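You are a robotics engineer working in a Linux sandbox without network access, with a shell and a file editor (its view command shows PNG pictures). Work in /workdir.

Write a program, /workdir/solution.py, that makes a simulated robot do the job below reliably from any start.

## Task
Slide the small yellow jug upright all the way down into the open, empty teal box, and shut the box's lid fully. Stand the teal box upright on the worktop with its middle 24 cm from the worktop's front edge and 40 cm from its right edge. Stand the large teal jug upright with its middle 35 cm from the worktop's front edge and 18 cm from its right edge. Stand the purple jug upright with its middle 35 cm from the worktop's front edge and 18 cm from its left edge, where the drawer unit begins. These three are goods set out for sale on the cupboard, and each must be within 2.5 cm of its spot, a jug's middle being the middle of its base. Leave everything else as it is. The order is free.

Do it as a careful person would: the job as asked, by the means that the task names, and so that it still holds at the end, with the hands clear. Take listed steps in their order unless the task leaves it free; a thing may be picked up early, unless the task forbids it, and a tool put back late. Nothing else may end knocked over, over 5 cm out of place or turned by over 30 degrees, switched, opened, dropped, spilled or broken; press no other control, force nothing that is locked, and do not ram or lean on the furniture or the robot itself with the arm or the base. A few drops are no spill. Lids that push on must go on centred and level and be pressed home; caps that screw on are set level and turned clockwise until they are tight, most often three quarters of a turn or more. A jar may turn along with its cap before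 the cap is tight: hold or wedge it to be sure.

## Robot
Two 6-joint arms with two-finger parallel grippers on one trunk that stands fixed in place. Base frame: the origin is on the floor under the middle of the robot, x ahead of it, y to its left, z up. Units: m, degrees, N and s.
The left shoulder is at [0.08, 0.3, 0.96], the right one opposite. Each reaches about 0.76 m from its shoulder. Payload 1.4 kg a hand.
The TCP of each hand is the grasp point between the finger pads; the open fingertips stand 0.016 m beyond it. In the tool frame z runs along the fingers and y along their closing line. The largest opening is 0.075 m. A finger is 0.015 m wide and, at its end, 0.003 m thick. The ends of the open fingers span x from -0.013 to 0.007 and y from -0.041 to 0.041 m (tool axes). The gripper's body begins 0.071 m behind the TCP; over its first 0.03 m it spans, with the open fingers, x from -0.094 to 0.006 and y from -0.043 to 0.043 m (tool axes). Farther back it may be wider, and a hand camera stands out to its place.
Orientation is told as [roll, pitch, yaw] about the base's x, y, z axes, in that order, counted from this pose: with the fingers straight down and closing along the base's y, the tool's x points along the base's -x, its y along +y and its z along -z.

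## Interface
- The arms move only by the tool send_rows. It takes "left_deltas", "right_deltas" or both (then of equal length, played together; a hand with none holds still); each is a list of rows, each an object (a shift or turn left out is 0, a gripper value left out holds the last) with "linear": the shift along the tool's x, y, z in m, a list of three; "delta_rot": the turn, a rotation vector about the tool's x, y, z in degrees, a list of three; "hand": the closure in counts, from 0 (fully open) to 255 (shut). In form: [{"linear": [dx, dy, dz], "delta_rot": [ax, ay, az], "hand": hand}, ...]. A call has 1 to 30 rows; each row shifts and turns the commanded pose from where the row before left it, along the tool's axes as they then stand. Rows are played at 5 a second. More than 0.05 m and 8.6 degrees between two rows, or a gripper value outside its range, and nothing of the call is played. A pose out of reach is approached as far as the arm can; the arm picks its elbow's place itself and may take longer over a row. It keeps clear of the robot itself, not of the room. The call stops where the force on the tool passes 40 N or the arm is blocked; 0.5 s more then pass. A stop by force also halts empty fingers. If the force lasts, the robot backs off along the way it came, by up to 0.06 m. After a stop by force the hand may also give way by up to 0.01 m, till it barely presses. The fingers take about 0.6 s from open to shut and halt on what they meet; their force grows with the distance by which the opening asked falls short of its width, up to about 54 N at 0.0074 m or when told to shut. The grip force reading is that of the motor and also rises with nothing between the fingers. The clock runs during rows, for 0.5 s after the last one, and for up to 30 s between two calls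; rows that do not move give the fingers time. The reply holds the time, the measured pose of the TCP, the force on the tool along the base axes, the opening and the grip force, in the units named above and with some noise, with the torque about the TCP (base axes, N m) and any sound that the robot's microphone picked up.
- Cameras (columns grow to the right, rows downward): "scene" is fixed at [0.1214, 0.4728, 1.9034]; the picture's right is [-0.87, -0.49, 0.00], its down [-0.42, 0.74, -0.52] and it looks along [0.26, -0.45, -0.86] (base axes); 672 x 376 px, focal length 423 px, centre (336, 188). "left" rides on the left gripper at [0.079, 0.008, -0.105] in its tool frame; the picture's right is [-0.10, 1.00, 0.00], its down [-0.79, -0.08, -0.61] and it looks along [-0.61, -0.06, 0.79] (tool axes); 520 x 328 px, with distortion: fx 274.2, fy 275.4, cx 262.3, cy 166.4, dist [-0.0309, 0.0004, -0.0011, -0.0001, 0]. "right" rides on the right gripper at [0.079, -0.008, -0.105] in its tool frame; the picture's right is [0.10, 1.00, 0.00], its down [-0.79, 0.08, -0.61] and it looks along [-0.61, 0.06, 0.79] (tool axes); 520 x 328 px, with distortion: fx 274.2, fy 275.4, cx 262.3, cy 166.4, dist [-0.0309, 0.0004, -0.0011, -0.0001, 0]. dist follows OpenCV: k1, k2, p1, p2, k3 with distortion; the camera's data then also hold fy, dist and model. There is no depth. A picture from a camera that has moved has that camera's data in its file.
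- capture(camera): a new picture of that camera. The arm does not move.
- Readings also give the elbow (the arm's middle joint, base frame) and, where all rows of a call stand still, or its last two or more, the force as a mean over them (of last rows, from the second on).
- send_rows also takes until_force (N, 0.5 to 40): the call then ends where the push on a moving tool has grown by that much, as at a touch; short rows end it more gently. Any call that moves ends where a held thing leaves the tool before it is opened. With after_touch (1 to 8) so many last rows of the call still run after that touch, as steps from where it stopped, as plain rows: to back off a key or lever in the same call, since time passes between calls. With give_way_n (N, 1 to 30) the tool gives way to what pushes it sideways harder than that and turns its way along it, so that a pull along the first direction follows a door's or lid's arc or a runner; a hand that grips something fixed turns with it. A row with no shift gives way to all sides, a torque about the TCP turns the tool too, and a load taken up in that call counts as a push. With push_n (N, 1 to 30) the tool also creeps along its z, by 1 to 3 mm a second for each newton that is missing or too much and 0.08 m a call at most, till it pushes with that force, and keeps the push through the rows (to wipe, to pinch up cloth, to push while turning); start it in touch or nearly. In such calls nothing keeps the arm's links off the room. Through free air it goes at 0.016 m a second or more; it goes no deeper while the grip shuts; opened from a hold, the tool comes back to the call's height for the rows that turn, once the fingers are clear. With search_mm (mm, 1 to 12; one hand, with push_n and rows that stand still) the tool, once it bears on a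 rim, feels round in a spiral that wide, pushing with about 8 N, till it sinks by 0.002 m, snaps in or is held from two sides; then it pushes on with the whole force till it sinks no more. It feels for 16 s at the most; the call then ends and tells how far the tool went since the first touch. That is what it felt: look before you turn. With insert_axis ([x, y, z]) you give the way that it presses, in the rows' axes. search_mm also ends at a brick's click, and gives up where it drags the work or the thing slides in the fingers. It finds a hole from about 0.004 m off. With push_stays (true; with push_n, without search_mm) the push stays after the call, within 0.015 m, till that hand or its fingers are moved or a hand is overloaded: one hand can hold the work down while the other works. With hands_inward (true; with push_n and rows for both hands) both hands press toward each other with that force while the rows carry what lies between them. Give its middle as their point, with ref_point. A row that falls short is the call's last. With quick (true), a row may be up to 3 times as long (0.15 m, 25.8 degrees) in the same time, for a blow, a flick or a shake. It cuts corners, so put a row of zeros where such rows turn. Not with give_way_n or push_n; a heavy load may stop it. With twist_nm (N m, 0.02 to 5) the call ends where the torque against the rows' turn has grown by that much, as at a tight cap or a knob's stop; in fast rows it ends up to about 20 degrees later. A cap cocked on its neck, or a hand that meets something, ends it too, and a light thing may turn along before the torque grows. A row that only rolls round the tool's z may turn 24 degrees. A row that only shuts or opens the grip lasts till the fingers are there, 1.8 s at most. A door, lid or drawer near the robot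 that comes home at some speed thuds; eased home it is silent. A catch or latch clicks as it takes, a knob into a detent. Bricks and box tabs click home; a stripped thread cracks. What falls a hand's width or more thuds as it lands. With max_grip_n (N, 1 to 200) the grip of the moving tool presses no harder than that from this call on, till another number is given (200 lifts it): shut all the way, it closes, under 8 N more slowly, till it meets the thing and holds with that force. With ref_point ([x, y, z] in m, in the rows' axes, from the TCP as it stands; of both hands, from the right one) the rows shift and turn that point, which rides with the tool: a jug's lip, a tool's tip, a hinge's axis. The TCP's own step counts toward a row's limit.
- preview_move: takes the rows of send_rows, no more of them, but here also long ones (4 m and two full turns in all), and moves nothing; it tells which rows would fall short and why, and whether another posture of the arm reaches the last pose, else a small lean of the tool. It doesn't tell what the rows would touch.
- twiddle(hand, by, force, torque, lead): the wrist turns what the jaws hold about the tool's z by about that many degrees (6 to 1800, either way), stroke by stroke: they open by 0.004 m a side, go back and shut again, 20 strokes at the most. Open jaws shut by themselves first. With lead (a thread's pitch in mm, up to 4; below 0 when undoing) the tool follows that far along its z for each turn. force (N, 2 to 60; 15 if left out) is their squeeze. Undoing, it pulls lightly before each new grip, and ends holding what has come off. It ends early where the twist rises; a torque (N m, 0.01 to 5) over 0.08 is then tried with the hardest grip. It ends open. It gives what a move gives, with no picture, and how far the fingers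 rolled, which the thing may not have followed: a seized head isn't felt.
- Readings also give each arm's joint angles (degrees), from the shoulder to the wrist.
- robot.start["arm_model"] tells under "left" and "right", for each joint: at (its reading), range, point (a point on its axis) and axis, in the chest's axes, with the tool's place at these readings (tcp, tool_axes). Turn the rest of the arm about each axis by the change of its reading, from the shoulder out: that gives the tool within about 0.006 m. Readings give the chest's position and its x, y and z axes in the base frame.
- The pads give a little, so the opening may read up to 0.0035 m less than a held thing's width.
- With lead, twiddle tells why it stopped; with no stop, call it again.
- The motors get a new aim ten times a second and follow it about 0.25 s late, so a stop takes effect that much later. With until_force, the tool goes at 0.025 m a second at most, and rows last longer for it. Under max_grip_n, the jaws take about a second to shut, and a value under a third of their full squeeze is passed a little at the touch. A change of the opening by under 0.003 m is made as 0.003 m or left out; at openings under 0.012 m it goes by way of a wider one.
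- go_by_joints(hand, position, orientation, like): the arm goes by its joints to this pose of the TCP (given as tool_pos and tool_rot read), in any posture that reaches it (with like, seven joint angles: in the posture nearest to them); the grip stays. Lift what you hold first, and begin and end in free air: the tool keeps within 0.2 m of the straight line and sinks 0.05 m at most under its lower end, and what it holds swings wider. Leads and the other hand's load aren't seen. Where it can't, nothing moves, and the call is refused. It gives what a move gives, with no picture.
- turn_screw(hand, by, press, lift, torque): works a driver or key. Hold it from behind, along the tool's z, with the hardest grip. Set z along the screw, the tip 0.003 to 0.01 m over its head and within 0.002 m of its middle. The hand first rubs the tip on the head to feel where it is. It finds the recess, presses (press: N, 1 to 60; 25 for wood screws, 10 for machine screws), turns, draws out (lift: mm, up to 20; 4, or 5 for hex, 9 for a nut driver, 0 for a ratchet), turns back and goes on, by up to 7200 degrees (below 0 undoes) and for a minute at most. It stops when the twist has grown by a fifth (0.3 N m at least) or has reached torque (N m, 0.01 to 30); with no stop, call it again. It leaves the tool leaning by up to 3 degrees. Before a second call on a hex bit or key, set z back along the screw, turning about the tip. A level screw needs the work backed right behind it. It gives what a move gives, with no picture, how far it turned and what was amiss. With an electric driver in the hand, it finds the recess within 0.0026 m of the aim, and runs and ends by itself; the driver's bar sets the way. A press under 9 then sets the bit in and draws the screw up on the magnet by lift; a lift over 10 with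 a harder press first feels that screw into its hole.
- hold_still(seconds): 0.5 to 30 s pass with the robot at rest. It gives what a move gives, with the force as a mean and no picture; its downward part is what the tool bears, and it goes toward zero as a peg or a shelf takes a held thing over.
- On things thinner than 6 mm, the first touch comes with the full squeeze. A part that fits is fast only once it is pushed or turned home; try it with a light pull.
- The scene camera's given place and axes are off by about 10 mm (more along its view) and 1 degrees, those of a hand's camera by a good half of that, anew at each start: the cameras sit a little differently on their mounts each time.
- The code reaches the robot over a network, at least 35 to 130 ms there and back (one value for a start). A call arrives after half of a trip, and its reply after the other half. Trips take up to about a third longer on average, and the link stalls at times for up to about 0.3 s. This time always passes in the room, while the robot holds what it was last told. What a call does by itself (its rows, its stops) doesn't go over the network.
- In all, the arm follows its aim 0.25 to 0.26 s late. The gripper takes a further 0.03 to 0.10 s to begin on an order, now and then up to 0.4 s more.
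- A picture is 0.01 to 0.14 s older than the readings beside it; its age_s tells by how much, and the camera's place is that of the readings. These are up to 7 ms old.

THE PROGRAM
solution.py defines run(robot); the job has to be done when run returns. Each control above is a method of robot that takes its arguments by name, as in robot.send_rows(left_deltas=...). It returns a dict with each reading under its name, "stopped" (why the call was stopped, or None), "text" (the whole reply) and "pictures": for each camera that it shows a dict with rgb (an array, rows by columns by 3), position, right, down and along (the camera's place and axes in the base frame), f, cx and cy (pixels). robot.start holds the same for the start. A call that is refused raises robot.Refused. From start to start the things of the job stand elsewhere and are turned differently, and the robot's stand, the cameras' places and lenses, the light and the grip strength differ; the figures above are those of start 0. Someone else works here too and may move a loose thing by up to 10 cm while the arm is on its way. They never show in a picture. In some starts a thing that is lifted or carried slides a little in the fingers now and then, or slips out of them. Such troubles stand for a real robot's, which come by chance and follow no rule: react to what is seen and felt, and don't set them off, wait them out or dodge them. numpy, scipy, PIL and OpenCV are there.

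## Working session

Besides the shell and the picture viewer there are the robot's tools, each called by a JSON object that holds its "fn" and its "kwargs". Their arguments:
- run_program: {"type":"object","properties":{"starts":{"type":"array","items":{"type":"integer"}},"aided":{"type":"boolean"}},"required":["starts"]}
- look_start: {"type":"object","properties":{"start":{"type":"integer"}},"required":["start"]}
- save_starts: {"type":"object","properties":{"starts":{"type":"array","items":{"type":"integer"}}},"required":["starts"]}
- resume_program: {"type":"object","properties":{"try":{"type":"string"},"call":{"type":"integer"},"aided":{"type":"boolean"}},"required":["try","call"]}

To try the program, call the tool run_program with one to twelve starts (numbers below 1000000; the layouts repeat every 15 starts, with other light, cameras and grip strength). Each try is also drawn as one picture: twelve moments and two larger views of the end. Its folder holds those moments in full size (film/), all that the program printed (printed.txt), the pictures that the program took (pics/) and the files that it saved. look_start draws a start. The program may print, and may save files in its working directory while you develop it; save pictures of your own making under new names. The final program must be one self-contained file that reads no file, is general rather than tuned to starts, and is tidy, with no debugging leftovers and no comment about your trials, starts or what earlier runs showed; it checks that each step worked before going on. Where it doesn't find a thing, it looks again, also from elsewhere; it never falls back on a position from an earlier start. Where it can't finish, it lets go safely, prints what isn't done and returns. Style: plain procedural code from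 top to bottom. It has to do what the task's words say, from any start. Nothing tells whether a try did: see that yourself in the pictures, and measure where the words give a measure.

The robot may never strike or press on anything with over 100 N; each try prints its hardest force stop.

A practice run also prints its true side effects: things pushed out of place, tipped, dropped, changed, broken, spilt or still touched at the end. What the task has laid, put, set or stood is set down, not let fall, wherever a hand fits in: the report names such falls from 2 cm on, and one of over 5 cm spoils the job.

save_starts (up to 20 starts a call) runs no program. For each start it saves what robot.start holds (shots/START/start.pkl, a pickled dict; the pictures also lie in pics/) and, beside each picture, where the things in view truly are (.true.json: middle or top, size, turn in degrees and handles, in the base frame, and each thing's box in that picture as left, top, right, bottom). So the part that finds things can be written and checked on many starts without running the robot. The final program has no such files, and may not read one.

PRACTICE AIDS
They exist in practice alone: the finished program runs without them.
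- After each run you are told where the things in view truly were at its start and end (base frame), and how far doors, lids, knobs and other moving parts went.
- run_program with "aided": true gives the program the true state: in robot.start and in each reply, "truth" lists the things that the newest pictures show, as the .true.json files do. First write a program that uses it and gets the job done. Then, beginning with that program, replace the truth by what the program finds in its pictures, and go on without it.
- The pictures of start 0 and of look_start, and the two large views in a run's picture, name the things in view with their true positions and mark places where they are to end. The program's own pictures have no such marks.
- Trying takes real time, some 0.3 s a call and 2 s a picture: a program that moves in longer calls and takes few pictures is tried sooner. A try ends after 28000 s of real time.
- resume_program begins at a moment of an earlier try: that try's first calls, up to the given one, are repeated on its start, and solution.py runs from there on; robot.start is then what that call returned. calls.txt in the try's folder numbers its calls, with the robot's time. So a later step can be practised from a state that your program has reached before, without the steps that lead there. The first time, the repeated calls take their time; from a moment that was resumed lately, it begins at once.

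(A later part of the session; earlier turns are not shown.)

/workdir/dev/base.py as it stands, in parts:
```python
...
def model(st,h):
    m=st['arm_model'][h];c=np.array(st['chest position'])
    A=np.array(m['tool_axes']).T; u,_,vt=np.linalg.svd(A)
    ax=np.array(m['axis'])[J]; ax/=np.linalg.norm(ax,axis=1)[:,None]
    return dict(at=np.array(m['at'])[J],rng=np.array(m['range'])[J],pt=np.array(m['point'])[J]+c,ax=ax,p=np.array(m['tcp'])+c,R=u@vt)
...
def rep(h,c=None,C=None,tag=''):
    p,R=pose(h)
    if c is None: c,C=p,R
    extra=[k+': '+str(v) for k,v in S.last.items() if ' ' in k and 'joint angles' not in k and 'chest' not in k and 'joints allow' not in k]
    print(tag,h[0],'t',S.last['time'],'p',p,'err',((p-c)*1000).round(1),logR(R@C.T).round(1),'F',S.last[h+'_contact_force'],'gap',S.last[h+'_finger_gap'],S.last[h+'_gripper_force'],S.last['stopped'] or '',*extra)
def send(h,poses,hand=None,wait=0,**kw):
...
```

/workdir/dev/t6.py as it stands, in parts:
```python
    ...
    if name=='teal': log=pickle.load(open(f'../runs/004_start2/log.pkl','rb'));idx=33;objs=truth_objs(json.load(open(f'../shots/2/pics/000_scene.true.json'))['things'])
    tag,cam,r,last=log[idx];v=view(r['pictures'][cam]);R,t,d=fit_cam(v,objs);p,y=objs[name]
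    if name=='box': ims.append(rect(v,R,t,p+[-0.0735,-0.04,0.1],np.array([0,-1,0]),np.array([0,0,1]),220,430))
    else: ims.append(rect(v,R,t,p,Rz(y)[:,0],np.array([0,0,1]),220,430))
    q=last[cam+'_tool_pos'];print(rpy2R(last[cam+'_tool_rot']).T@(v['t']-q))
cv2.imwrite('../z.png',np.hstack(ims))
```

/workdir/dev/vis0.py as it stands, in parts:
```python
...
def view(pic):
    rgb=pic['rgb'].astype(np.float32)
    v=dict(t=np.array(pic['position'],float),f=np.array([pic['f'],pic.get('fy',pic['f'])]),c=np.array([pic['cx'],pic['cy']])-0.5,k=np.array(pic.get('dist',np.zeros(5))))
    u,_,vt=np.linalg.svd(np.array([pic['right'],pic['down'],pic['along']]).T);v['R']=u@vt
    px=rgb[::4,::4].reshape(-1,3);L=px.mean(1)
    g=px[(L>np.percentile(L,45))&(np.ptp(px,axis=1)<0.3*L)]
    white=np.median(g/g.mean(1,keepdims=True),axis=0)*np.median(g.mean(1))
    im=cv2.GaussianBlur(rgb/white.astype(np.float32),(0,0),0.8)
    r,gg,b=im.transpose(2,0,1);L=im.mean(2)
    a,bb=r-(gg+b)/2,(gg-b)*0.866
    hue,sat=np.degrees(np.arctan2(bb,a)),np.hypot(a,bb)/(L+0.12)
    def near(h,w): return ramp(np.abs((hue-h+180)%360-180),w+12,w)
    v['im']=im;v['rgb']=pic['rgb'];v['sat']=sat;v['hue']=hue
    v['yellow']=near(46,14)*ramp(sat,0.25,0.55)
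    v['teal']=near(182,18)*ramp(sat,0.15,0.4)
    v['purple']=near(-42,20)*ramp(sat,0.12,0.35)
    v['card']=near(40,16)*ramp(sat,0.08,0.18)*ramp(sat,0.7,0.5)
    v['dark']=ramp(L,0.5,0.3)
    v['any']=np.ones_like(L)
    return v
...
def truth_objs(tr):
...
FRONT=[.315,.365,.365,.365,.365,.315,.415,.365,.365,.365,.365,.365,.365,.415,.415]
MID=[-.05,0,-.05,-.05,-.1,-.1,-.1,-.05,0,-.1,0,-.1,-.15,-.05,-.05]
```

View /workdir/z.png

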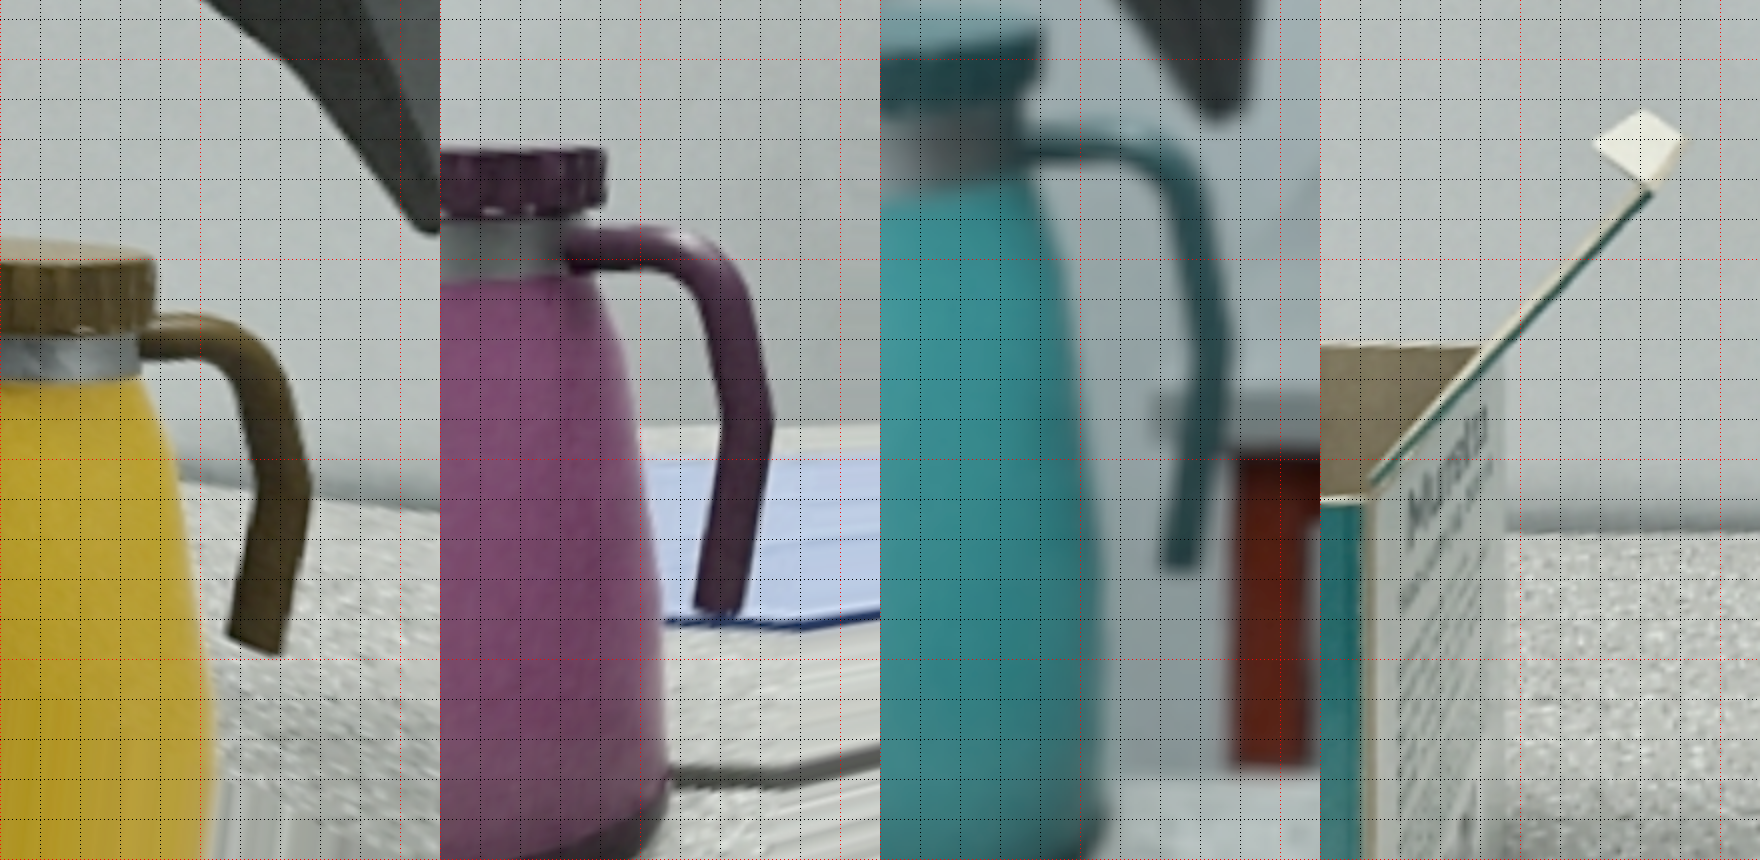

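```bash
mkdir -p /workdir/src; cd /workdir/src; cat > a_geom.py <<'E'
"""Pack the yellow jug into its box and set the box and the two larger jugs out on their spots."""
import cv2
import numpy as np

# ---------------------------------------------------------------- sizes (m)
TOP = 0.87                                  # height of the worktop
WORKTOP = (0.573, 0.80)                     # its depth and width, refined from the pictures
JUGS = {"yellow": (0.045, 0.150, 0.032),    # radius of the base, height, radius of the lid
        "purple": (0.051, 0.175, 0.036),
        "teal": (0.057, 0.205, 0.0395)}
BOX_L, BOX_W, BOX_H = 0.0735, 0.0525, 0.19  # half length, half width, height of the walls
HINGE = np.array([0.0, -0.052, 0.193])      # in the box's frame, along its x
LID, FLAP, LID_OPEN = 0.102, 0.019, 134.0
THINGS = ("teal", "purple", "yellow", "box")
SIDE = {"left": 1, "right": -1}
UP = np.array([0.0, 0.0, 1.0])
DOWN_POSE = np.diag([-1.0, 1.0, -1.0])

# The arm: shoulder offset, upper arm, forearm, wrist link, and the TCP seen from the wrist's centre.
SHOULDER, UPPER, FORE, WRIST = 0.02, 0.264, 0.2523, 0.074
WRIST_TO_TCP = np.array([0.044, 0.0, 0.1668])

# What is estimated from the pictures: the errors of the scene camera's pose, of each arm's joints
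# and camera mount, the joints' play in the newest picture, and where the things stand.
PLAY = np.radians([0.25, 0.2, 0.2, 0.3, 0.3, 0.4])
ARM_DOUBT = np.r_[np.radians([0.8, 0.8, 1.0, 2.5, 2.5, 2.5, 0.6, 0.6, 0.6]), 0.006, 0.006, 0.006]
DOUBTS = {"scene": np.r_[np.radians([0.6, 0.6, 0.6]), 0.01, 0.01, 0.012], "left": ARM_DOUBT, "right": ARM_DOUBT,
          "play": PLAY, **{name: np.array([0.1, 0.1, 0.5]) for name in THINGS}}
ENDS = np.cumsum([len(doubt) for doubt in DOUBTS.values()])
SLOT = {name: slice(end - len(DOUBTS[name]), end) for name, end in zip(DOUBTS, ENDS)}

world = {}      # the robot, its newest readings and everything found so far


class Trouble(Exception):
    """A step did not work."""


# ---------------------------------------------------------------- geometry
def turn(vector):
    """Rotation matrix of a rotation vector in radians."""
    return cv2.Rodrigues(np.asarray(vector, float))[0]


def turn_vector(matrix):
    return cv2.Rodrigues(np.ascontiguousarray(matrix))[0].ravel()


def about(axis, degrees):
    """Rotation matrices about the x, y or z axis (0, 1, 2), for one angle or an array of them."""
    angle = np.radians(degrees)
    i, j = (axis + 1) % 3, (axis + 2) % 3
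    matrix = np.zeros(np.shape(angle) + (3, 3))
    matrix[..., axis, axis] = 1
    matrix[..., i, i] = matrix[..., j, j] = np.cos(angle)
    matrix[..., j, i], matrix[..., i, j] = np.sin(angle), -np.sin(angle)
    return matrix


def tool_axes(heading, tilt):
    """Fingers that close level and lean by tilt from straight down toward heading."""
    return about(2, heading) @ about(1, -np.asarray(tilt)) @ DOWN_POSE


def direction(heading):
    return about(2, heading)[..., 0]


def heading_of(vector):
    return np.degrees(np.arctan2(vector[..., 1], vector[..., 0]))


def wrap(degrees):
    return (degrees + 180) % 360 - 180


def ramp(value, zero, one):
    return np.clip((value - zero) / (one - zero), 0, 1)


def on_top(xy, height=0.0):
    return np.array([xy[0], xy[1], TOP + height])


# ---------------------------------------------------------------- the arms
def joints_for(hand, point, axes):
    """Joint angles (degrees) that put the TCP at these poses, and the least room left to a joint's end."""
    wrist = point - axes @ WRIST_TO_TCP - world["shoulder"][hand]
    swing = heading_of(wrist)
    local = about(2, -swing) @ axes
    pitch = np.arctan2(local[..., 0, 2], -local[..., 2, 2])
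    out = np.hypot(wrist[..., 0], wrist[..., 1]) - SHOULDER - WRIST * np.sin(pitch)
    up = wrist[..., 2] + WRIST * np.cos(pitch)
    cosine = (out ** 2 + up ** 2 - UPPER ** 2 - FORE ** 2) / (2 * UPPER * FORE)
    bend = np.arccos(np.clip(cosine, -1, 1))
    lean = np.arctan2(out, up) - np.arctan2(FORE * np.sin(bend), UPPER + FORE * np.cos(bend))
    q = np.degrees(np.stack([np.radians(swing), lean, bend, np.pi - pitch - lean - bend,
                             -np.arcsin(np.clip(local[..., 1, 2], -1, 1)),
                             np.arctan2(local[..., 1, 0], local[..., 1, 1])], -1))
    room = np.minimum(q - [-100, -60, 8, -74, -88, -118], [100, 110, 150, 101.8, 88, 118] - q).min(-1)
    return q, room - 200 * np.maximum(cosine - 1, 0)


def arm_at(hand, q):
    """TCP, tool axes and the corners of the arm (shoulder, elbow, wrist, hand) for these joint angles."""
    corners = [world["shoulder"][hand] + SHOULDER * direction(q[..., 0])]
    for count, length in ((2, UPPER), (3, FORE), (4, WRIST)):
        link = about(2, q[..., 0]) @ about(1, q[..., 1:count].sum(-1))
        corners.append(corners[-1] + length * link[..., 2])
    axes = link @ about(0, q[..., 4]) @ about(2, q[..., 5])
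    return corners[-1] + axes @ WRIST_TO_TCP, axes, np.stack(corners, -2)


def with_joints_off(hand, point, axes, offsets):
    """The pose that results if the joints stand off by these angles (radians)."""
    q = joints_for(hand, point, axes)[0]
    (p0, r0, _), (p1, r1, _) = arm_at(hand, q), arm_at(hand, q + np.degrees(offsets))
    return point + p1 - p0, r1 @ np.swapaxes(r0, -1, -2) @ axes


def read_pose(hand):
    roll, pitch, yaw = world["reading"][hand + "_tool_rot"]
    return np.array(world["reading"][hand + "_tool_pos"]), about(2, yaw) @ about(1, pitch) @ about(0, roll) @ DOWN_POSE


def hand_pose(hand):
    """Where the hand truly is."""
    return with_joints_off(hand, *read_pose(hand), world["x"][SLOT[hand]][:6])


# ---------------------------------------------------------------- shapes of the things
def place_of(name, x=None):
    """Middle of a standing thing's base, and its heading: that of a jug's handle or the box's long side."""
    state = (world["x"] if x is None else x)[SLOT[name]]
    return on_top(state), np.degrees(state[2])


def jug_radius(name, z):
    radius, height, _ = JUGS[name]
    return radius * np.interp(z / height, [0, 0.32, 0.7, 0.74, 0.79, 0.834], [0.962, 0.962, 0.797, 0.76, 0.68, 0.63])


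def handle_line(name, count=16):
    """Points along the middle of a jug's handle, in the jug's frame."""
    radius, height, _ = JUGS[name]
    steps = np.linspace(0, 1, count)
    knots = [0, 0.15, 0.27, 0.57, 1]
    out = np.interp(steps, knots, [0.75 * radius, radius + 0.006, radius + 0.018, radius + 0.026, radius + 0.018])
    return np.stack([out, 0 * out, height * np.interp(steps, knots, [0.872, 0.872, 0.815, 0.62, 0.355])], 1)


def lid_axes(angle):
    """Axes of the box's lid in the box's frame: along the hinge, away from it, and out of its outer face."""
    return about(0, angle)


def lattice(*ranges):
    return np.stack(np.meshgrid(*ranges, indexing="ij"), -1).reshape(-1, len(ranges)).astype(float)


def hulls(name):
    """Point sets, in the thing's frame, whose convex hulls make up its shape."""
    if name == "box":
        lid = lattice([-BOX_L, BOX_L], [0, LID], [0, -0.4 * FLAP]) @ lid_axes(world["lid"]).T + HINGE
        return [lattice([-BOX_L, BOX_L], [-BOX_W, BOX_W], [0, BOX_H]), lid]
    radius, height, lid = JUGS[name]
    ring = direction(np.arange(0, 360, 30))
    return [np.vstack([ring * radius, ring * radius + 0.3 * height * UP, ring * lid + (height + 0.003) * UP])]


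def distance_to(name, points, place=None):
    """Distance of points from a thing's surface."""
    middle, heading = place or place_of(name)
    local = (points - middle) @ about(2, heading)

    def to_block(p, centre, half):
        gap = np.abs(p - centre) - half
        return np.linalg.norm(np.maximum(gap, 0), axis=-1) + np.minimum(gap.max(-1), 0)

    if name == "box":
        on_lid = (local - HINGE) @ lid_axes(world["lid"])
        return np.minimum.reduce([to_block(local, BOX_H / 2 * UP, [BOX_L, BOX_W, BOX_H / 2]),
                                  to_block(on_lid, [0, LID / 2, 0], [BOX_L, LID / 2, 0.001]),
                                  to_block(on_lid, [0, LID, -FLAP / 2], [BOX_L, 0.001, FLAP / 2])])
    radius, height, lid = JUGS[name]
    side = np.hypot(local[..., 0], local[..., 1]) - np.maximum(jug_radius(name, local[..., 2]) + 0.002, lid)
    above = local[..., 2] - height - 0.003
    body = np.hypot(np.maximum(side, 0), np.maximum(above, 0)) + np.minimum(np.maximum(side, above), 0)
    handle = to_block(local, [radius + 0.006, 0, 0.63 * height], [0.02, 0, 0.25 * height]) - 0.006
    return np.minimum(body, handle)


E
cat > b_vision.py <<'E'
# ---------------------------------------------------------------- pictures
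def make_view(camera, picture):
    """A picture with its camera and with maps that tell how much each pixel looks like each material."""
    rgb = picture["rgb"].astype(np.float32)
    pixels = rgb[::4, ::4].reshape(-1, 3)
    level = pixels.mean(1)
    grey = pixels[(level >= np.percentile(level, 45)) & (np.ptp(pixels, axis=1) < 0.3 * level)]
    white = np.median(grey, axis=0) if len(grey) > 50 else np.full(3, np.percentile(level, 70), np.float32)
    image = cv2.GaussianBlur(rgb / white, (0, 0), 0.8)
    red, green, blue = image.transpose(2, 0, 1)
    light = image.mean(2)
    a, b = red - (green + blue) / 2, (green - blue) * 0.866
    hue, strength = np.degrees(np.arctan2(b, a)), np.hypot(a, b) / (light + 0.12)

    def hue_near(centre, width):
        return ramp(np.abs(wrap(hue - centre)), width + 12, width)

    maps = {"yellow": hue_near(46, 14) * ramp(strength, 0.3, 0.6),
            "teal": hue_near(182, 18) * ramp(strength, 0.15, 0.4),
            "purple": hue_near(-42, 20) * ramp(strength, 0.12, 0.35),
            "card": hue_near(40, 16) * ramp(strength, 0.1, 0.2) * ramp(strength, 0.75, 0.55),
            "dark": ramp(light, 0.5, 0.3), "light": light}
    maps["black"] = maps["dark"] * (1 - np.maximum.reduce([maps[k] for k in ("yellow", "teal", "purple", "card")]))
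    left, _, right = np.linalg.svd(np.array([picture["right"], picture["down"], picture["along"]]).T)
    return {"camera": camera, "image": image, "maps": maps, "play": np.zeros(6),
            "given": (np.array(picture["position"], float), left @ right),
            "hands": {hand: read_pose(hand) for hand in SIDE},
            "focus": np.array([picture["f"], picture.get("fy", picture["f"])]),
            "centre": np.array([picture["cx"], picture["cy"]]) - 0.5, "lens": picture.get("dist", np.zeros(5))}


def eye_of(view, x=None):
    """True place and axes of a picture's camera."""
    play = view["play"] if x is None else x[SLOT["play"]]
    error = (world["x"] if x is None else x)[SLOT[view["camera"]]]
    place, axes = view["given"]
    if view["camera"] == "scene":
        return place + error[3:], turn(error[:3]) @ axes
    read_point, read_axes = view["hands"][view["camera"]]
    point, true_axes = with_joints_off(view["camera"], read_point, read_axes, error[:6] + play)
    return (point + true_axes @ (read_axes.T @ (place - read_point) + error[9:]),
            true_axes @ turn(error[6:9]) @ read_axes.T @ axes)


def project(view, eye, points):
    local = (points - eye[0]) @ eye[1]
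    u, v = (np.clip(local[..., i] / np.maximum(local[..., 2], 0.005), -2.5, 2.5) for i in (0, 1))
    k1, k2, p1, p2 = view["lens"][:4]
    r2 = u * u + v * v
    scale = 1 + k1 * r2 + k2 * r2 * r2
    return np.stack([u * scale + 2 * p1 * u * v + p2 * (r2 + 2 * u * u),
                     v * scale + p1 * (r2 + 2 * v * v) + 2 * p2 * u * v], -1) * view["focus"] + view["centre"]


def sample(image, pixels, outside=0.0):
    flat = pixels.astype(np.float32).reshape(-1, pixels.shape[-2], 2)
    parts = [cv2.remap(image, flat[i:i + 30000], None, cv2.INTER_LINEAR, borderValue=outside)
             for i in range(0, len(flat), 30000)]
    return np.concatenate(parts).reshape(pixels.shape[:-1] + image.shape[2:])


def open_sight(view, eye, name=None):
    """1 where neither the robot nor a nearer thing hides the named thing (or the worktop), else 0."""
    clear = np.ones(view["image"].shape[:2], np.float32)
    for other in world["standing"] - {name}:
        middle, heading = place_of(other)
        if name is None or (name in world["standing"]
                            and np.linalg.norm(middle - eye[0]) < np.linalg.norm(place_of(name)[0] - eye[0])):
            for hull in hulls(other):
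                points = hull @ about(2, heading).T + middle
                if ((points - eye[0]) @ eye[1][:, 2]).min() > 0.02:
                    cv2.fillConvexPoly(clear, cv2.convexHull(np.round(project(view, eye, points)).astype(np.int32)), 0)
    if view["camera"] == "scene":
        for hand in SIDE:
            corners = arm_at(hand, joints_for(hand, *view["hands"][hand])[0])[2]
            ends = np.round(project(view, eye, corners)).astype(np.int32)
            width = 0.08 * view["focus"][0] / np.linalg.norm(corners[2] - eye[0])
            cv2.polylines(clear, [ends], False, 0, int(width))
    elif view["camera"] in world["fingers"] and world["reading"][view["camera"] + "_finger_gap"] > 0.073:
        clear *= 1 - world["fingers"][view["camera"]]
    clear[[0, -1]] = clear[:, [0, -1]] = 0
    return cv2.erode(clear, np.ones((3, 3), np.uint8))


# ---------------------------------------------------------------- finding a thing in a picture
def patches(name, eye):
    """Spots of a thing's coloured surfaces that face an eye given in its frame: (material, points, area of each)."""
    if name != "box":
        height = JUGS[name][1]
        around, z = lattice(np.arcsin(np.linspace(-0.85, 0.85, 7)),
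                            np.r_[np.linspace(0.09, 0.79, 11) * height, height - 0.005]).T
        points = direction(heading_of(eye) + np.degrees(around)) * jug_radius(name, z)[:, None] + z[:, None] * UP
        return [(name, points, 1.0)]
    across, along = np.linspace(-0.045, 0.045, 6), np.linspace(-0.065, 0.065, 7)
    lid = lid_axes(world["lid"])
    on_lid = lattice(along, across + 0.051, [0]) @ lid.T + HINGE
    faces = [("teal", on_lid, lid[:, 2], 3.5), ("card", on_lid, -lid[:, 2], 3.5),
             ("teal", np.vstack([lattice(along, [BOX_W], [0.012]),
                                 lattice([-0.062], [BOX_W], np.linspace(0.03, 0.18, 8))]), np.array([0, 1, 0]), 3)]
    if world["lid"] > 60:
        faces.append(("card", lattice(along, across, [BOX_H]), UP, 3.5))
    for end in (1, -1):
        points = lattice([end * BOX_L], across, np.linspace(0.008, 0.18, 11))
        printed = (np.abs(points[:, 1]) < 0.04) & (np.abs(points[:, 2] - 0.068) < 0.042)
        faces.append(("teal", points[~printed], np.array([end, 0, 0]), 3))
    seen = [(material, points, area * normal @ (eye - points[0]) / np.linalg.norm(eye - points[0]))
            for material, points, normal, area in faces]
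    return [face for face in seen if face[2] > 0.1]


def match_scores(view, eye, name, middles, heading, clear):
    """How well the picture's colours fit the thing at each of these places, from -1 to 1."""
    axes = about(2, heading)
    total, weight = np.zeros(len(middles)), 1e-6
    sights = heading_of(eye[0] - middles) // 12
    for sight in np.unique(sights):
        group = sights == sight
        faces = patches(name, (eye[0] - middles[group].mean(0)) @ axes)
        weight = sum(len(points) * area for _, points, area in faces) + 1e-6
        for material, points, area in faces:
            own = view["maps"][material]
            vote = (own - 0.7 * (1 - own) * (1 - view["maps"]["black"])) * clear
            pixels = project(view, eye, middles[group, None] + points @ axes.T)
            total[group] += area * sample(vote, pixels).sum(1) / weight
    return total


def outline(name, eye):
    """Edges of a thing as seen from an eye given in its frame: points, tangents, outward ways, inner material."""
    edges = []

    def add(points, tangent, outward, material):
        edges.append((points, np.broadcast_to(tangent, points.shape), np.broadcast_to(outward, points.shape),
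                      np.full(len(points), material, "U6")))

    if name == "box":
        along, across = np.linspace(-0.064, 0.064, 12), np.linspace(-0.044, 0.044, 10)
        x_axis, y_axis, _ = np.eye(3)
        for end in (1, -1):
            if end * eye[0] > BOX_L + 0.12 * np.linalg.norm(eye):
                add(lattice([end * BOX_L], across, [0]), y_axis, -UP, "teal")
                if world["lid"] > 60:
                    add(lattice([end * BOX_L], across, [BOX_H - 0.0014]), y_axis, UP, "teal")
                heights = np.linspace(0.012, 0.178, 12)
                add(lattice([end * BOX_L], [-BOX_W + 0.0015], heights), UP, -y_axis, "teal")
                if eye[1] < BOX_W or end > 0:
                    add(lattice([end * BOX_L], [BOX_W], heights), UP, y_axis, "teal")
        if eye[1] > BOX_W + 0.12 * np.linalg.norm(eye):
            add(lattice(along, [BOX_W], [0]), x_axis, -UP, "teal")
        if world["lid"] > 60 and eye[2] > BOX_H + 0.15 * np.linalg.norm(eye):
            add(lattice(along, [BOX_W - 0.002], [BOX_H]), x_axis, y_axis, "card")
            for end in (1, -1):
                add(lattice([end * (BOX_L - 0.002)], across, [BOX_H]), y_axis, end * x_axis, "card")
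        lid = lid_axes(world["lid"])
        facing = lid[:, 2] @ (eye - HINGE) / np.linalg.norm(eye - HINGE)
        if abs(facing) > 0.2:
            for end in (1, -1):
                add(lattice([end * BOX_L], across[::2] + 0.05, [0]) @ lid.T + HINGE, lid[:, 1], end * x_axis,
                    "teal" if facing > 0 else "card")
            if facing > 0 and eye[1] < -BOX_W:
                add(lattice(along, [0], [0]) + HINGE, x_axis, -lid[:, 1], "teal")
    else:
        radius, height, lid = JUGS[name]
        away, toward = np.hypot(eye[0], eye[1]), heading_of(eye)
        z = np.linspace(0.1, 0.81, 20) * height
        r, slope = jug_radius(name, z), (jug_radius(name, z + 0.003) - jug_radius(name, z - 0.003)) / 0.006
        cosine = (r + slope * (eye[2] - z)) / away
        z, r, slope, cosine = (values[np.abs(cosine) < 0.85] for values in (z, r, slope, cosine))
        for side in (1, -1):
            out = direction(toward + side * np.degrees(np.arccos(cosine)))
            add(out * r[:, None] + z[:, None] * UP, UP + out * slope[:, None], out, name)
            out = direction(toward + side * np.degrees(np.arccos(min(lid / away, 1))))
            add(out * (lid + 0.0003) + np.outer(height - np.array([0.009, 0.005, 0.001]), UP), UP, out, name)
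        near = direction(toward + np.linspace(-55, 55, 12))
        rim = -near if eye[2] > height + 0.003 else near
        for out, r, z, way, material in ((near, 0.97 * radius, 0, -1, "dark"),
                                         (near, 0.9 * lid, 0.834 * height, 1, name),
                                         (near, lid, height - 0.0127, -1, name),
                                         (rim, lid - 0.0005, height + 0.0028, 1, name)):
            add(out * r + z * UP, np.cross(UP, out), way * UP, material)
    return [np.concatenate(column) for column in zip(*edges)] if edges else None


def find_edges(view, eye, edges, middle, axes, reach, clear):
    """For each point of an outline: the edge nearby in the picture, its normal, if it is found, if it is in sight."""
    points, tangents, outward, materials = edges
    points = points @ axes.T + middle
    pixels = project(view, eye, points)
    normals = (project(view, eye, points + 1e-3 * tangents @ axes.T) - pixels)[:, ::-1] * [1, -1]
    normals /= np.linalg.norm(normals, axis=1, keepdims=True) + 1e-9
    normals *= np.sign(np.sum(normals * (project(view, eye, points + 1e-3 * outward @ axes.T) - pixels), 1))[:, None]
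    steps = np.arange(-reach - 3, reach + 3.1, 0.5)
    probes = pixels[:, None] + steps[:, None] * normals[:, None]
    colours = sample(view["image"], probes)
    change = np.linalg.norm(colours[:, 7:-5] - colours[:, 5:-7], axis=2)
    inside = np.zeros(probes.shape[:2])
    for material in set(materials):
        inside[materials == material] = sample(view["maps"][material], probes[materials == material])
    free = sample(clear, probes)
    fits = np.clip(inside[:, 2:-10] - inside[:, 11:-1], 0, 1) * (1 - sample(view["maps"]["black"], probes)[:, 12:])
    score = change * fits * free[:, 3:-9] * free[:, 9:-3] * np.exp(-0.5 * (steps[6:-6] / reach) ** 2)
    rows, best = np.arange(len(points)), np.clip(score.argmax(1), 1, score.shape[1] - 2)
    for _ in range(2):
        best += (change[rows, best + 1] > change[rows, best]) * 1 - (change[rows, best - 1] > change[rows, best])
        best = np.clip(best, 1, score.shape[1] - 2)
    before, peak, after = (change[rows, best + k] for k in (-1, 0, 1))
    offset = steps[6:-6][best] + 0.5 * np.clip(0.5 * (before - after) / np.minimum(before - 2 * peak + after, -1e-6), -1, 1)
    return pixels + offset[:, None] * normals, normals, score.max(1) > 0.035, free[:, len(steps) // 2] > 0.5


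def fit_pose(view, eye, name, middle, axes, doubt, clear, reaches):
    """Fit a thing's pose to its edges. doubt: how far each turn and shift may stray. None if it doesn't fit."""
    change = np.zeros(6)
    for reach in reaches:
        now = middle + change[3:], turn(change[:3]) @ axes
        edges = outline(name, (eye[0] - now[0]) @ now[1])
        if edges is None:
            return None
        found, normals, valid, in_sight = find_edges(view, eye, edges, *now, reach, clear)

        def misses(c):
            return np.sum((project(view, eye, edges[0] @ (turn(c[:3]) @ axes).T + middle + c[3:]) - found) * normals, 1)

        for _ in range(3):
            miss = misses(change)
            slopes = np.stack([misses(change + d) - miss for d in 1e-5 * np.eye(6)], 1) / 1e-5
            weights = valid / ((reach / 4) ** 2 + miss ** 2)
            normal = slopes.T @ (slopes * weights[:, None]) + np.diag(doubt ** -2.0)
            change = change - np.linalg.solve(normal, slopes.T @ (weights * miss) + change / doubt ** 2)
    pixel = np.linalg.norm(middle + 0.1 * UP - eye[0]) / view["focus"][0]
    good = valid & (np.abs(misses(change)) < max(1.2, 0.0012 / pixel))
    if good.sum() < max(22, 0.42 * in_sight.sum()):
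        return None
    return {"middle": middle + change[3:], "axes": turn(change[:3]) @ axes, "points": edges[0][good],
            "found": found[good], "normals": normals[good], "noise": max(1.2, 0.002 / pixel),
            "share": good.sum() / max(in_sight.sum(), 1), "spread": np.sqrt(np.diag(np.linalg.inv(normal)))}


def camera_doubt(view):
    """How uncertain the direction of a picture's camera still is, in radians."""
    x = world["x"].copy()
    x[SLOT["play"]] = 0
    axes, used = eye_of(view, x)[1], np.arange(len(x))[SLOT[view["camera"]]]
    slopes = np.stack([turn_vector(eye_of(view, x + 1e-4 * np.eye(len(x))[i])[1] @ axes.T) for i in used], 1) / 1e-4
    return np.sqrt(np.trace(slopes @ world["cover"][np.ix_(used, used)] @ slopes.T)) + 0.006


def locate(view, name, shaky):
    """Search a picture for a standing thing round its last known place and fit it."""
    eye, (middle, heading) = eye_of(view), place_of(name)
    clear = open_sight(view, eye, name)
    sway = shaky * np.linalg.norm(middle - eye[0])
    heights = np.linspace(-1.2, 1.2, 5) * sway if sway > 0.012 else [0]
    span = np.arange(-0.13, 0.131, 0.01)
    middles = middle + lattice(span, span, heights)
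    liking = 0.02 * np.linalg.norm(middles - middle, axis=1) / 0.1
    headings = heading + np.array([0, -14, 14, -28, 28] if name == "box" else [0])
    scores = np.array([match_scores(view, eye, name, middles, h, clear) - liking - 0.001 * abs(h - heading) for h in headings])
    row, column = np.unravel_index(scores.argmax(), scores.shape)
    if scores[row, column] < 0.12:
        return None
    first = np.clip(0.016 * view["focus"][0] / np.linalg.norm(middle + 0.1 * UP - eye[0]), 5, 24)
    doubt = np.array([shaky, shaky, 0.25 if name == "box" else 1e-4, 0.02, 0.02, sway + 0.002])
    fit = fit_pose(view, eye, name, middles[column], about(2, headings[row]), doubt, clear,
                   (int(first), int(0.6 * first) + 1, 4, 3, 3))
    if fit:
        fit["score"] = scores[row, column]
    return fit


# ---------------------------------------------------------------- the estimate
def forget(cover, name, doubt):
    cover[SLOT[name], :] = cover[:, SLOT[name]] = 0
    cover[SLOT[name], SLOT[name]] = np.diag(np.square(doubt))


def set_place(name, middle, heading, doubt=0.01):
    """Note that a thing now stands about here."""
    world["x"][SLOT[name]] = middle[0], middle[1], np.radians(heading)
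    forget(world["cover"], name, [doubt, doubt, 10 * doubt])
    world["standing"].add(name)


def refined(misses, names, x0, cover):
    """The estimate, and its covariance, that best explains a measurement."""
    used = np.concatenate([np.arange(len(x0))[SLOT[name]] for name in names])
    x, known = x0.copy(), np.linalg.inv(cover)
    for _ in range(4):
        miss = misses(x)
        slopes = np.zeros((len(miss), len(x)))
        for i in used:
            slopes[:, i] = (misses(x + 1e-5 * np.eye(len(x))[i]) - miss) / 1e-5
        normal = slopes.T @ slopes + known
        x = x - np.linalg.solve(normal, slopes.T @ miss + known @ (x - x0))
    return x, np.linalg.inv(normal)


def learn(view, fits):
    """Improve the estimate by the things fitted in a picture. Returns those that agree with the rest."""
    def edge_misses(x, eye, name):
        fit, (middle, heading) = fits[name], place_of(name, x)
        axes = about(2, heading) if name == "box" else np.eye(3)
        return np.sum((project(view, eye, fit["points"] @ axes.T + middle) - fit["found"]) * fit["normals"], 1) / fit["noise"]

    def misses(x):
        eye = eye_of(view, x)
        return np.concatenate([edge_misses(x, eye, name) for name in fits])

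    x0, cover = world["x"].copy(), world["cover"].copy()
    x0[SLOT["play"]] = 0
    forget(cover, "play", PLAY)
    for name in world["standing"]:
        cover[SLOT[name], SLOT[name]] += np.diag([0.0003, 0.0003, 0.003]) ** 2
    while fits:
        names = [view["camera"], "play", *fits]
        loose = cover.copy()
        for name in fits:
            forget(loose, name, DOUBTS[name])
        x, spread = refined(misses, names, x0, loose)
        errors = {name: np.sqrt(np.mean(edge_misses(x, eye_of(view, x), name) ** 2)) for name in fits}
        worst = max(errors, key=errors.get)
        if errors[worst] > 1.0:
            del fits[worst]
            continue
        for name in fits:
            shift = (x - x0)[SLOT[name]]
            allowed = (spread + cover)[SLOT[name], SLOT[name]] + np.diag([0.001, 0.001, 0.01]) ** 2
            if shift @ np.linalg.solve(allowed, shift) > 20:
                forget(cover, name, DOUBTS[name])
                x0[SLOT[name]] = x[SLOT[name]]
        world["x"], world["cover"] = refined(misses, names, x0, cover)
        view["play"] = world["x"][SLOT["play"]].copy()
        break
    return fits


def take(camera):
    return make_view(camera, world["robot"].capture(camera=camera)["pictures"][camera])


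def study(view, names=THINGS):
    """Find the standing things in a picture and learn from them."""
    shaky = camera_doubt(view)
    fits = {name: locate(view, name, shaky) for name in names if name in world["standing"]}
    view["fits"] = learn(view, {name: fit for name, fit in fits.items() if fit})
    return view


def spot_things(views):
    """First places of the things not yet known, by their colours in all these pictures together."""
    xs, ys = np.arange(0.28, 1.0, 0.0125), np.arange(-0.7, 0.55, 0.0125)
    middles = lattice(xs, ys, [TOP])
    for name in THINGS:
        if name in world["standing"]:
            continue
        total = 0
        for view in views:
            eye = eye_of(view)
            clear = open_sight(view, eye, name)
            if name == "box" and "teal" in world["standing"]:
                clear = np.minimum(clear, open_sight(view, eye, None))
            score = match_scores(view, eye, name, middles, 0, clear).reshape(len(xs), len(ys))
            size = 3 if view["camera"] == "scene" else 7
            total = total + cv2.dilate(score, np.ones((size, size), np.uint8)) + 0.2 * score
        for other in world["standing"]:
            total[np.linalg.norm(middles - place_of(other)[0], axis=1).reshape(total.shape) < 0.08] = 0
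        if total.max() > 0.45:
            set_place(name, middles[total.argmax()], 0 if name == "box" else 180, 0.04)


def learn_fingers(hand, views):
    """The open fingers are what stays dark in all pictures of a hand; their tips tell how its camera sits."""
    light = np.max([view["maps"]["light"] for view in views], axis=0)
    view, tips, found = views[-1], np.array([[0.0055, -0.0395, 0.016], [0.0055, 0.0395, 0.016]]), []
    labels = cv2.connectedComponents(cv2.morphologyEx((light < 0.58).astype(np.uint8), cv2.MORPH_OPEN, np.ones((3, 3))))[1]
    fingers = np.isin(labels, [k for k in np.unique(labels[-1]) if k and np.sum(labels == k) > 4000])

    def tip_pixels(x):
        point, axes = with_joints_off(hand, *view["hands"][hand], x[SLOT[hand]][:6] + x[SLOT["play"]])
        return project(view, eye_of(view, x), point + tips @ axes.T)

    for u, v in np.round(tip_pixels(world["x"])).astype(int):
        rows, columns = np.nonzero(fingers[v - 45:v + 45, u - 45:u + 45])
        if len(rows) == 0 or rows.min() == 0:
            return False
        found.append([columns[rows <= rows.min() + 2].mean() + u - 45, rows.min() - 0.5 + v - 45])
    world["fingers"][hand] = cv2.dilate(fingers.astype(np.float32), np.ones((5, 5), np.uint8))
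    world["x"], world["cover"] = refined(lambda x: (tip_pixels(x) - found).ravel() / 0.7, [hand], world["x"], world["cover"])
    return True


def find_handle(name, views):
    """Turn the estimate of a jug's handle to where the pictures show it; returns how clearly they do."""
    headings = np.arange(-180, 180, 3.0)
    middle, line = place_of(name)[0], handle_line(name)[1:]
    points = middle + line @ np.swapaxes(about(2, headings), 1, 2)
    total = np.zeros(len(headings))
    for view in views:
        eye = eye_of(view)
        clear = open_sight(view, eye, name)
        body = np.zeros_like(clear)
        hull = project(view, eye, hulls(name)[0] + middle)
        cv2.fillConvexPoly(body, cv2.convexHull(np.round(hull).astype(np.int32)), 1)
        pixels = project(view, eye, points)
        beside = 0.011 * np.cross(UP, (middle - eye[0]) / np.linalg.norm((middle - eye[0])[:2]))
        light = view["maps"]["light"]
        flanks = np.minimum(*(sample(light, project(view, eye, points + side * beside)) for side in (1, -1)))
        darker = ramp(1 - sample(light, pixels) / (flanks + 1e-3), 0.05, 0.35)
        coloured = sample(view["maps"][name], pixels)
        in_front = np.sum((points - middle)[..., :2] * (eye[0] - points)[..., :2], -1) > 0
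        vote = np.where(sample(body, pixels) > 0.5, in_front * (1.5 * darker - 0.5),
                        np.maximum(coloured, darker) * 1.6 - 1 + sample(view["maps"]["black"], pixels) * (1 - darker))
        total += np.mean(vote * sample(clear, pixels), 1) * (0.6 if view["camera"] == "scene" else 1)
    total = total + 0.5 * (np.roll(total, 1) + np.roll(total, -1))
    best = headings[total.argmax()]
    world["x"][SLOT[name]][2] = np.radians(best)
    return total.max() - total[np.abs(wrap(headings - best)) > 35].max()


def find_worktop(views):
    """Front, right and left edge of the worktop: where its bright top gives way to something darker."""
    xs, ys = np.arange(0.15, 1.15, 0.002), np.arange(-0.8, 0.7, 0.002)
    points = lattice(xs, ys, [TOP]).reshape(len(xs), len(ys), 3)
    maps = []
    for view in views:
        eye = eye_of(view)
        pixels = project(view, eye, points)
        usable = view["clear"] * (1 - np.maximum.reduce([view["maps"][k] for k in ("yellow", "teal", "purple")]))
        maps.append((np.log(sample(view["maps"]["light"], pixels) + 0.15), sample(usable, pixels) > 0.9))

    def steps(axis, low, high):
        """Mean rise in brightness along an axis, between two bounds on the other axis."""
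        band = (ys > low) & (ys < high) if axis == 0 else (xs > low) & (xs < high)
        total, count = 0, 0
        for light, usable in maps:
            light, usable = (m[:, band] if axis == 0 else m[band].T for m in (light, usable))
            both = np.roll(usable, 3, 0) & np.roll(usable, -3, 0)
            rise = sum(np.roll(light, -k, 0) - np.roll(light, k, 0) for k in (1, 2, 3)) / 3
            total, count = total + np.sum(np.clip(rise, -0.4, 0.4) * both, 1), count + both.sum(1)
        return total / (count + 15)

    def pair(values, rise, size):
        wide = cv2.dilate(-rise[None], np.ones((1, 9), np.uint8))[0]
        shift = round(size / 0.002)
        first = np.argmax(rise[:-shift] + wide[shift:])
        second = first + shift - 6 + np.argmin(rise[first + shift - 6:first + shift + 7])
        return values[first], values[second], rise[first], -rise[second]

    places = np.array([place_of(name)[0] for name in world["standing"]])
    front, back, front_step, _ = pair(xs, steps(0, places[:, 1].min(), places[:, 1].max()), WORKTOP[0])
    right, left, right_step, left_step = pair(ys, steps(1, front + 0.02, back - 0.02), WORKTOP[1])
    world["edges"] = {"front": front, "back": back, "right": right, "left": left}
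    return front_step, right_step, left_step


def begin(robot):
    start = robot.start
    chest = np.array(start["chest position"])
    world.update(robot=robot, reading=start, x=np.zeros(ENDS[-1]), standing=set(), lid=LID_OPEN, fingers={},
                 cover=np.diag(np.concatenate(list(DOUBTS.values())) ** 2),
                 shoulder={hand: chest + start["arm_model"][hand]["point"][0] * np.array([1, 1, 0]) for hand in SIDE})


E
cd ../dev; cat > off.py <<'E'
import pickle,json,time,sys
import numpy as np, cv2
np.set_printoptions(precision=4,suppress=True,linewidth=200)
import os
D=os.path.dirname(os.path.abspath(__file__))+'/../'
for f in ('a_geom.py','b_vision.py'): exec(compile(open(D+'src/'+f).read(),f,'exec'))
from vis0 import truth_objs,FRONT,MID
class Fake: pass
def start(s):
    r=Fake();r.start=pickle.load(open(D+f'shots/{s%15}/start.pkl','rb'));begin(r)
    return truth_objs(json.load(open(D+f'shots/{s%15}/pics/000_scene.true.json'))['things'])
def errs(objs):
    return ' '.join(f"{n[0]}:{((place_of(n)[0]-objs[n][0])[:2]*1000).round(1)}"+(f"{wrap(place_of(n)[1]-objs[n][1]):.1f}" if n=='box' else '') for n in THINGS if n in world['standing'] and n in objs)
def drawv(view,s=2):
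    im=cv2.resize((np.clip(view['image'][:,:,::-1]*0.62,0,1)**0.8*255).astype(np.uint8),None,fx=s,fy=s,interpolation=cv2.INTER_CUBIC)
    eye=eye_of(view)
    for n in world['standing']:
        m,h=place_of(n);A=about(2,h);e=outline(n,(eye[0]-m)@A)
        if e is None: continue
        P=e[0] if n=='box' else np.vstack([e[0],handle_line(n)])
        for p in project(view,eye,P@A.T+m): cv2.circle(im,tuple(np.round((p+0.5)*s-0.5).astype(int).tolist()),1,(0,0,255),-1)
    for n,f in view.get('fits',{}).items():
        for p in f['found']: cv2.circle(im,tuple(np.round((p+0.5)*s-0.5).astype(int).tolist()),1,(0,255,0),-1)
    return im if view['camera']=='scene' else im[::-1,::-1].copy()
def mont(ims,cols,out=D+'z.png'):
    H=max(i.shape[0] for i in ims);W=max(i.shape[1] for i in ims)
    ims=[cv2.copyMakeBorder(i,0,H-i.shape[0],0,W-i.shape[1],0) for i in ims]
    while len(ims)%cols: ims.append(np.zeros_like(ims[0]))
    cv2.imwrite(out,np.vstack([np.hstack(ims[i:i+cols]) for i in range(0,len(ims),cols)]))
E
cat > t7.py <<'E'
from off import *
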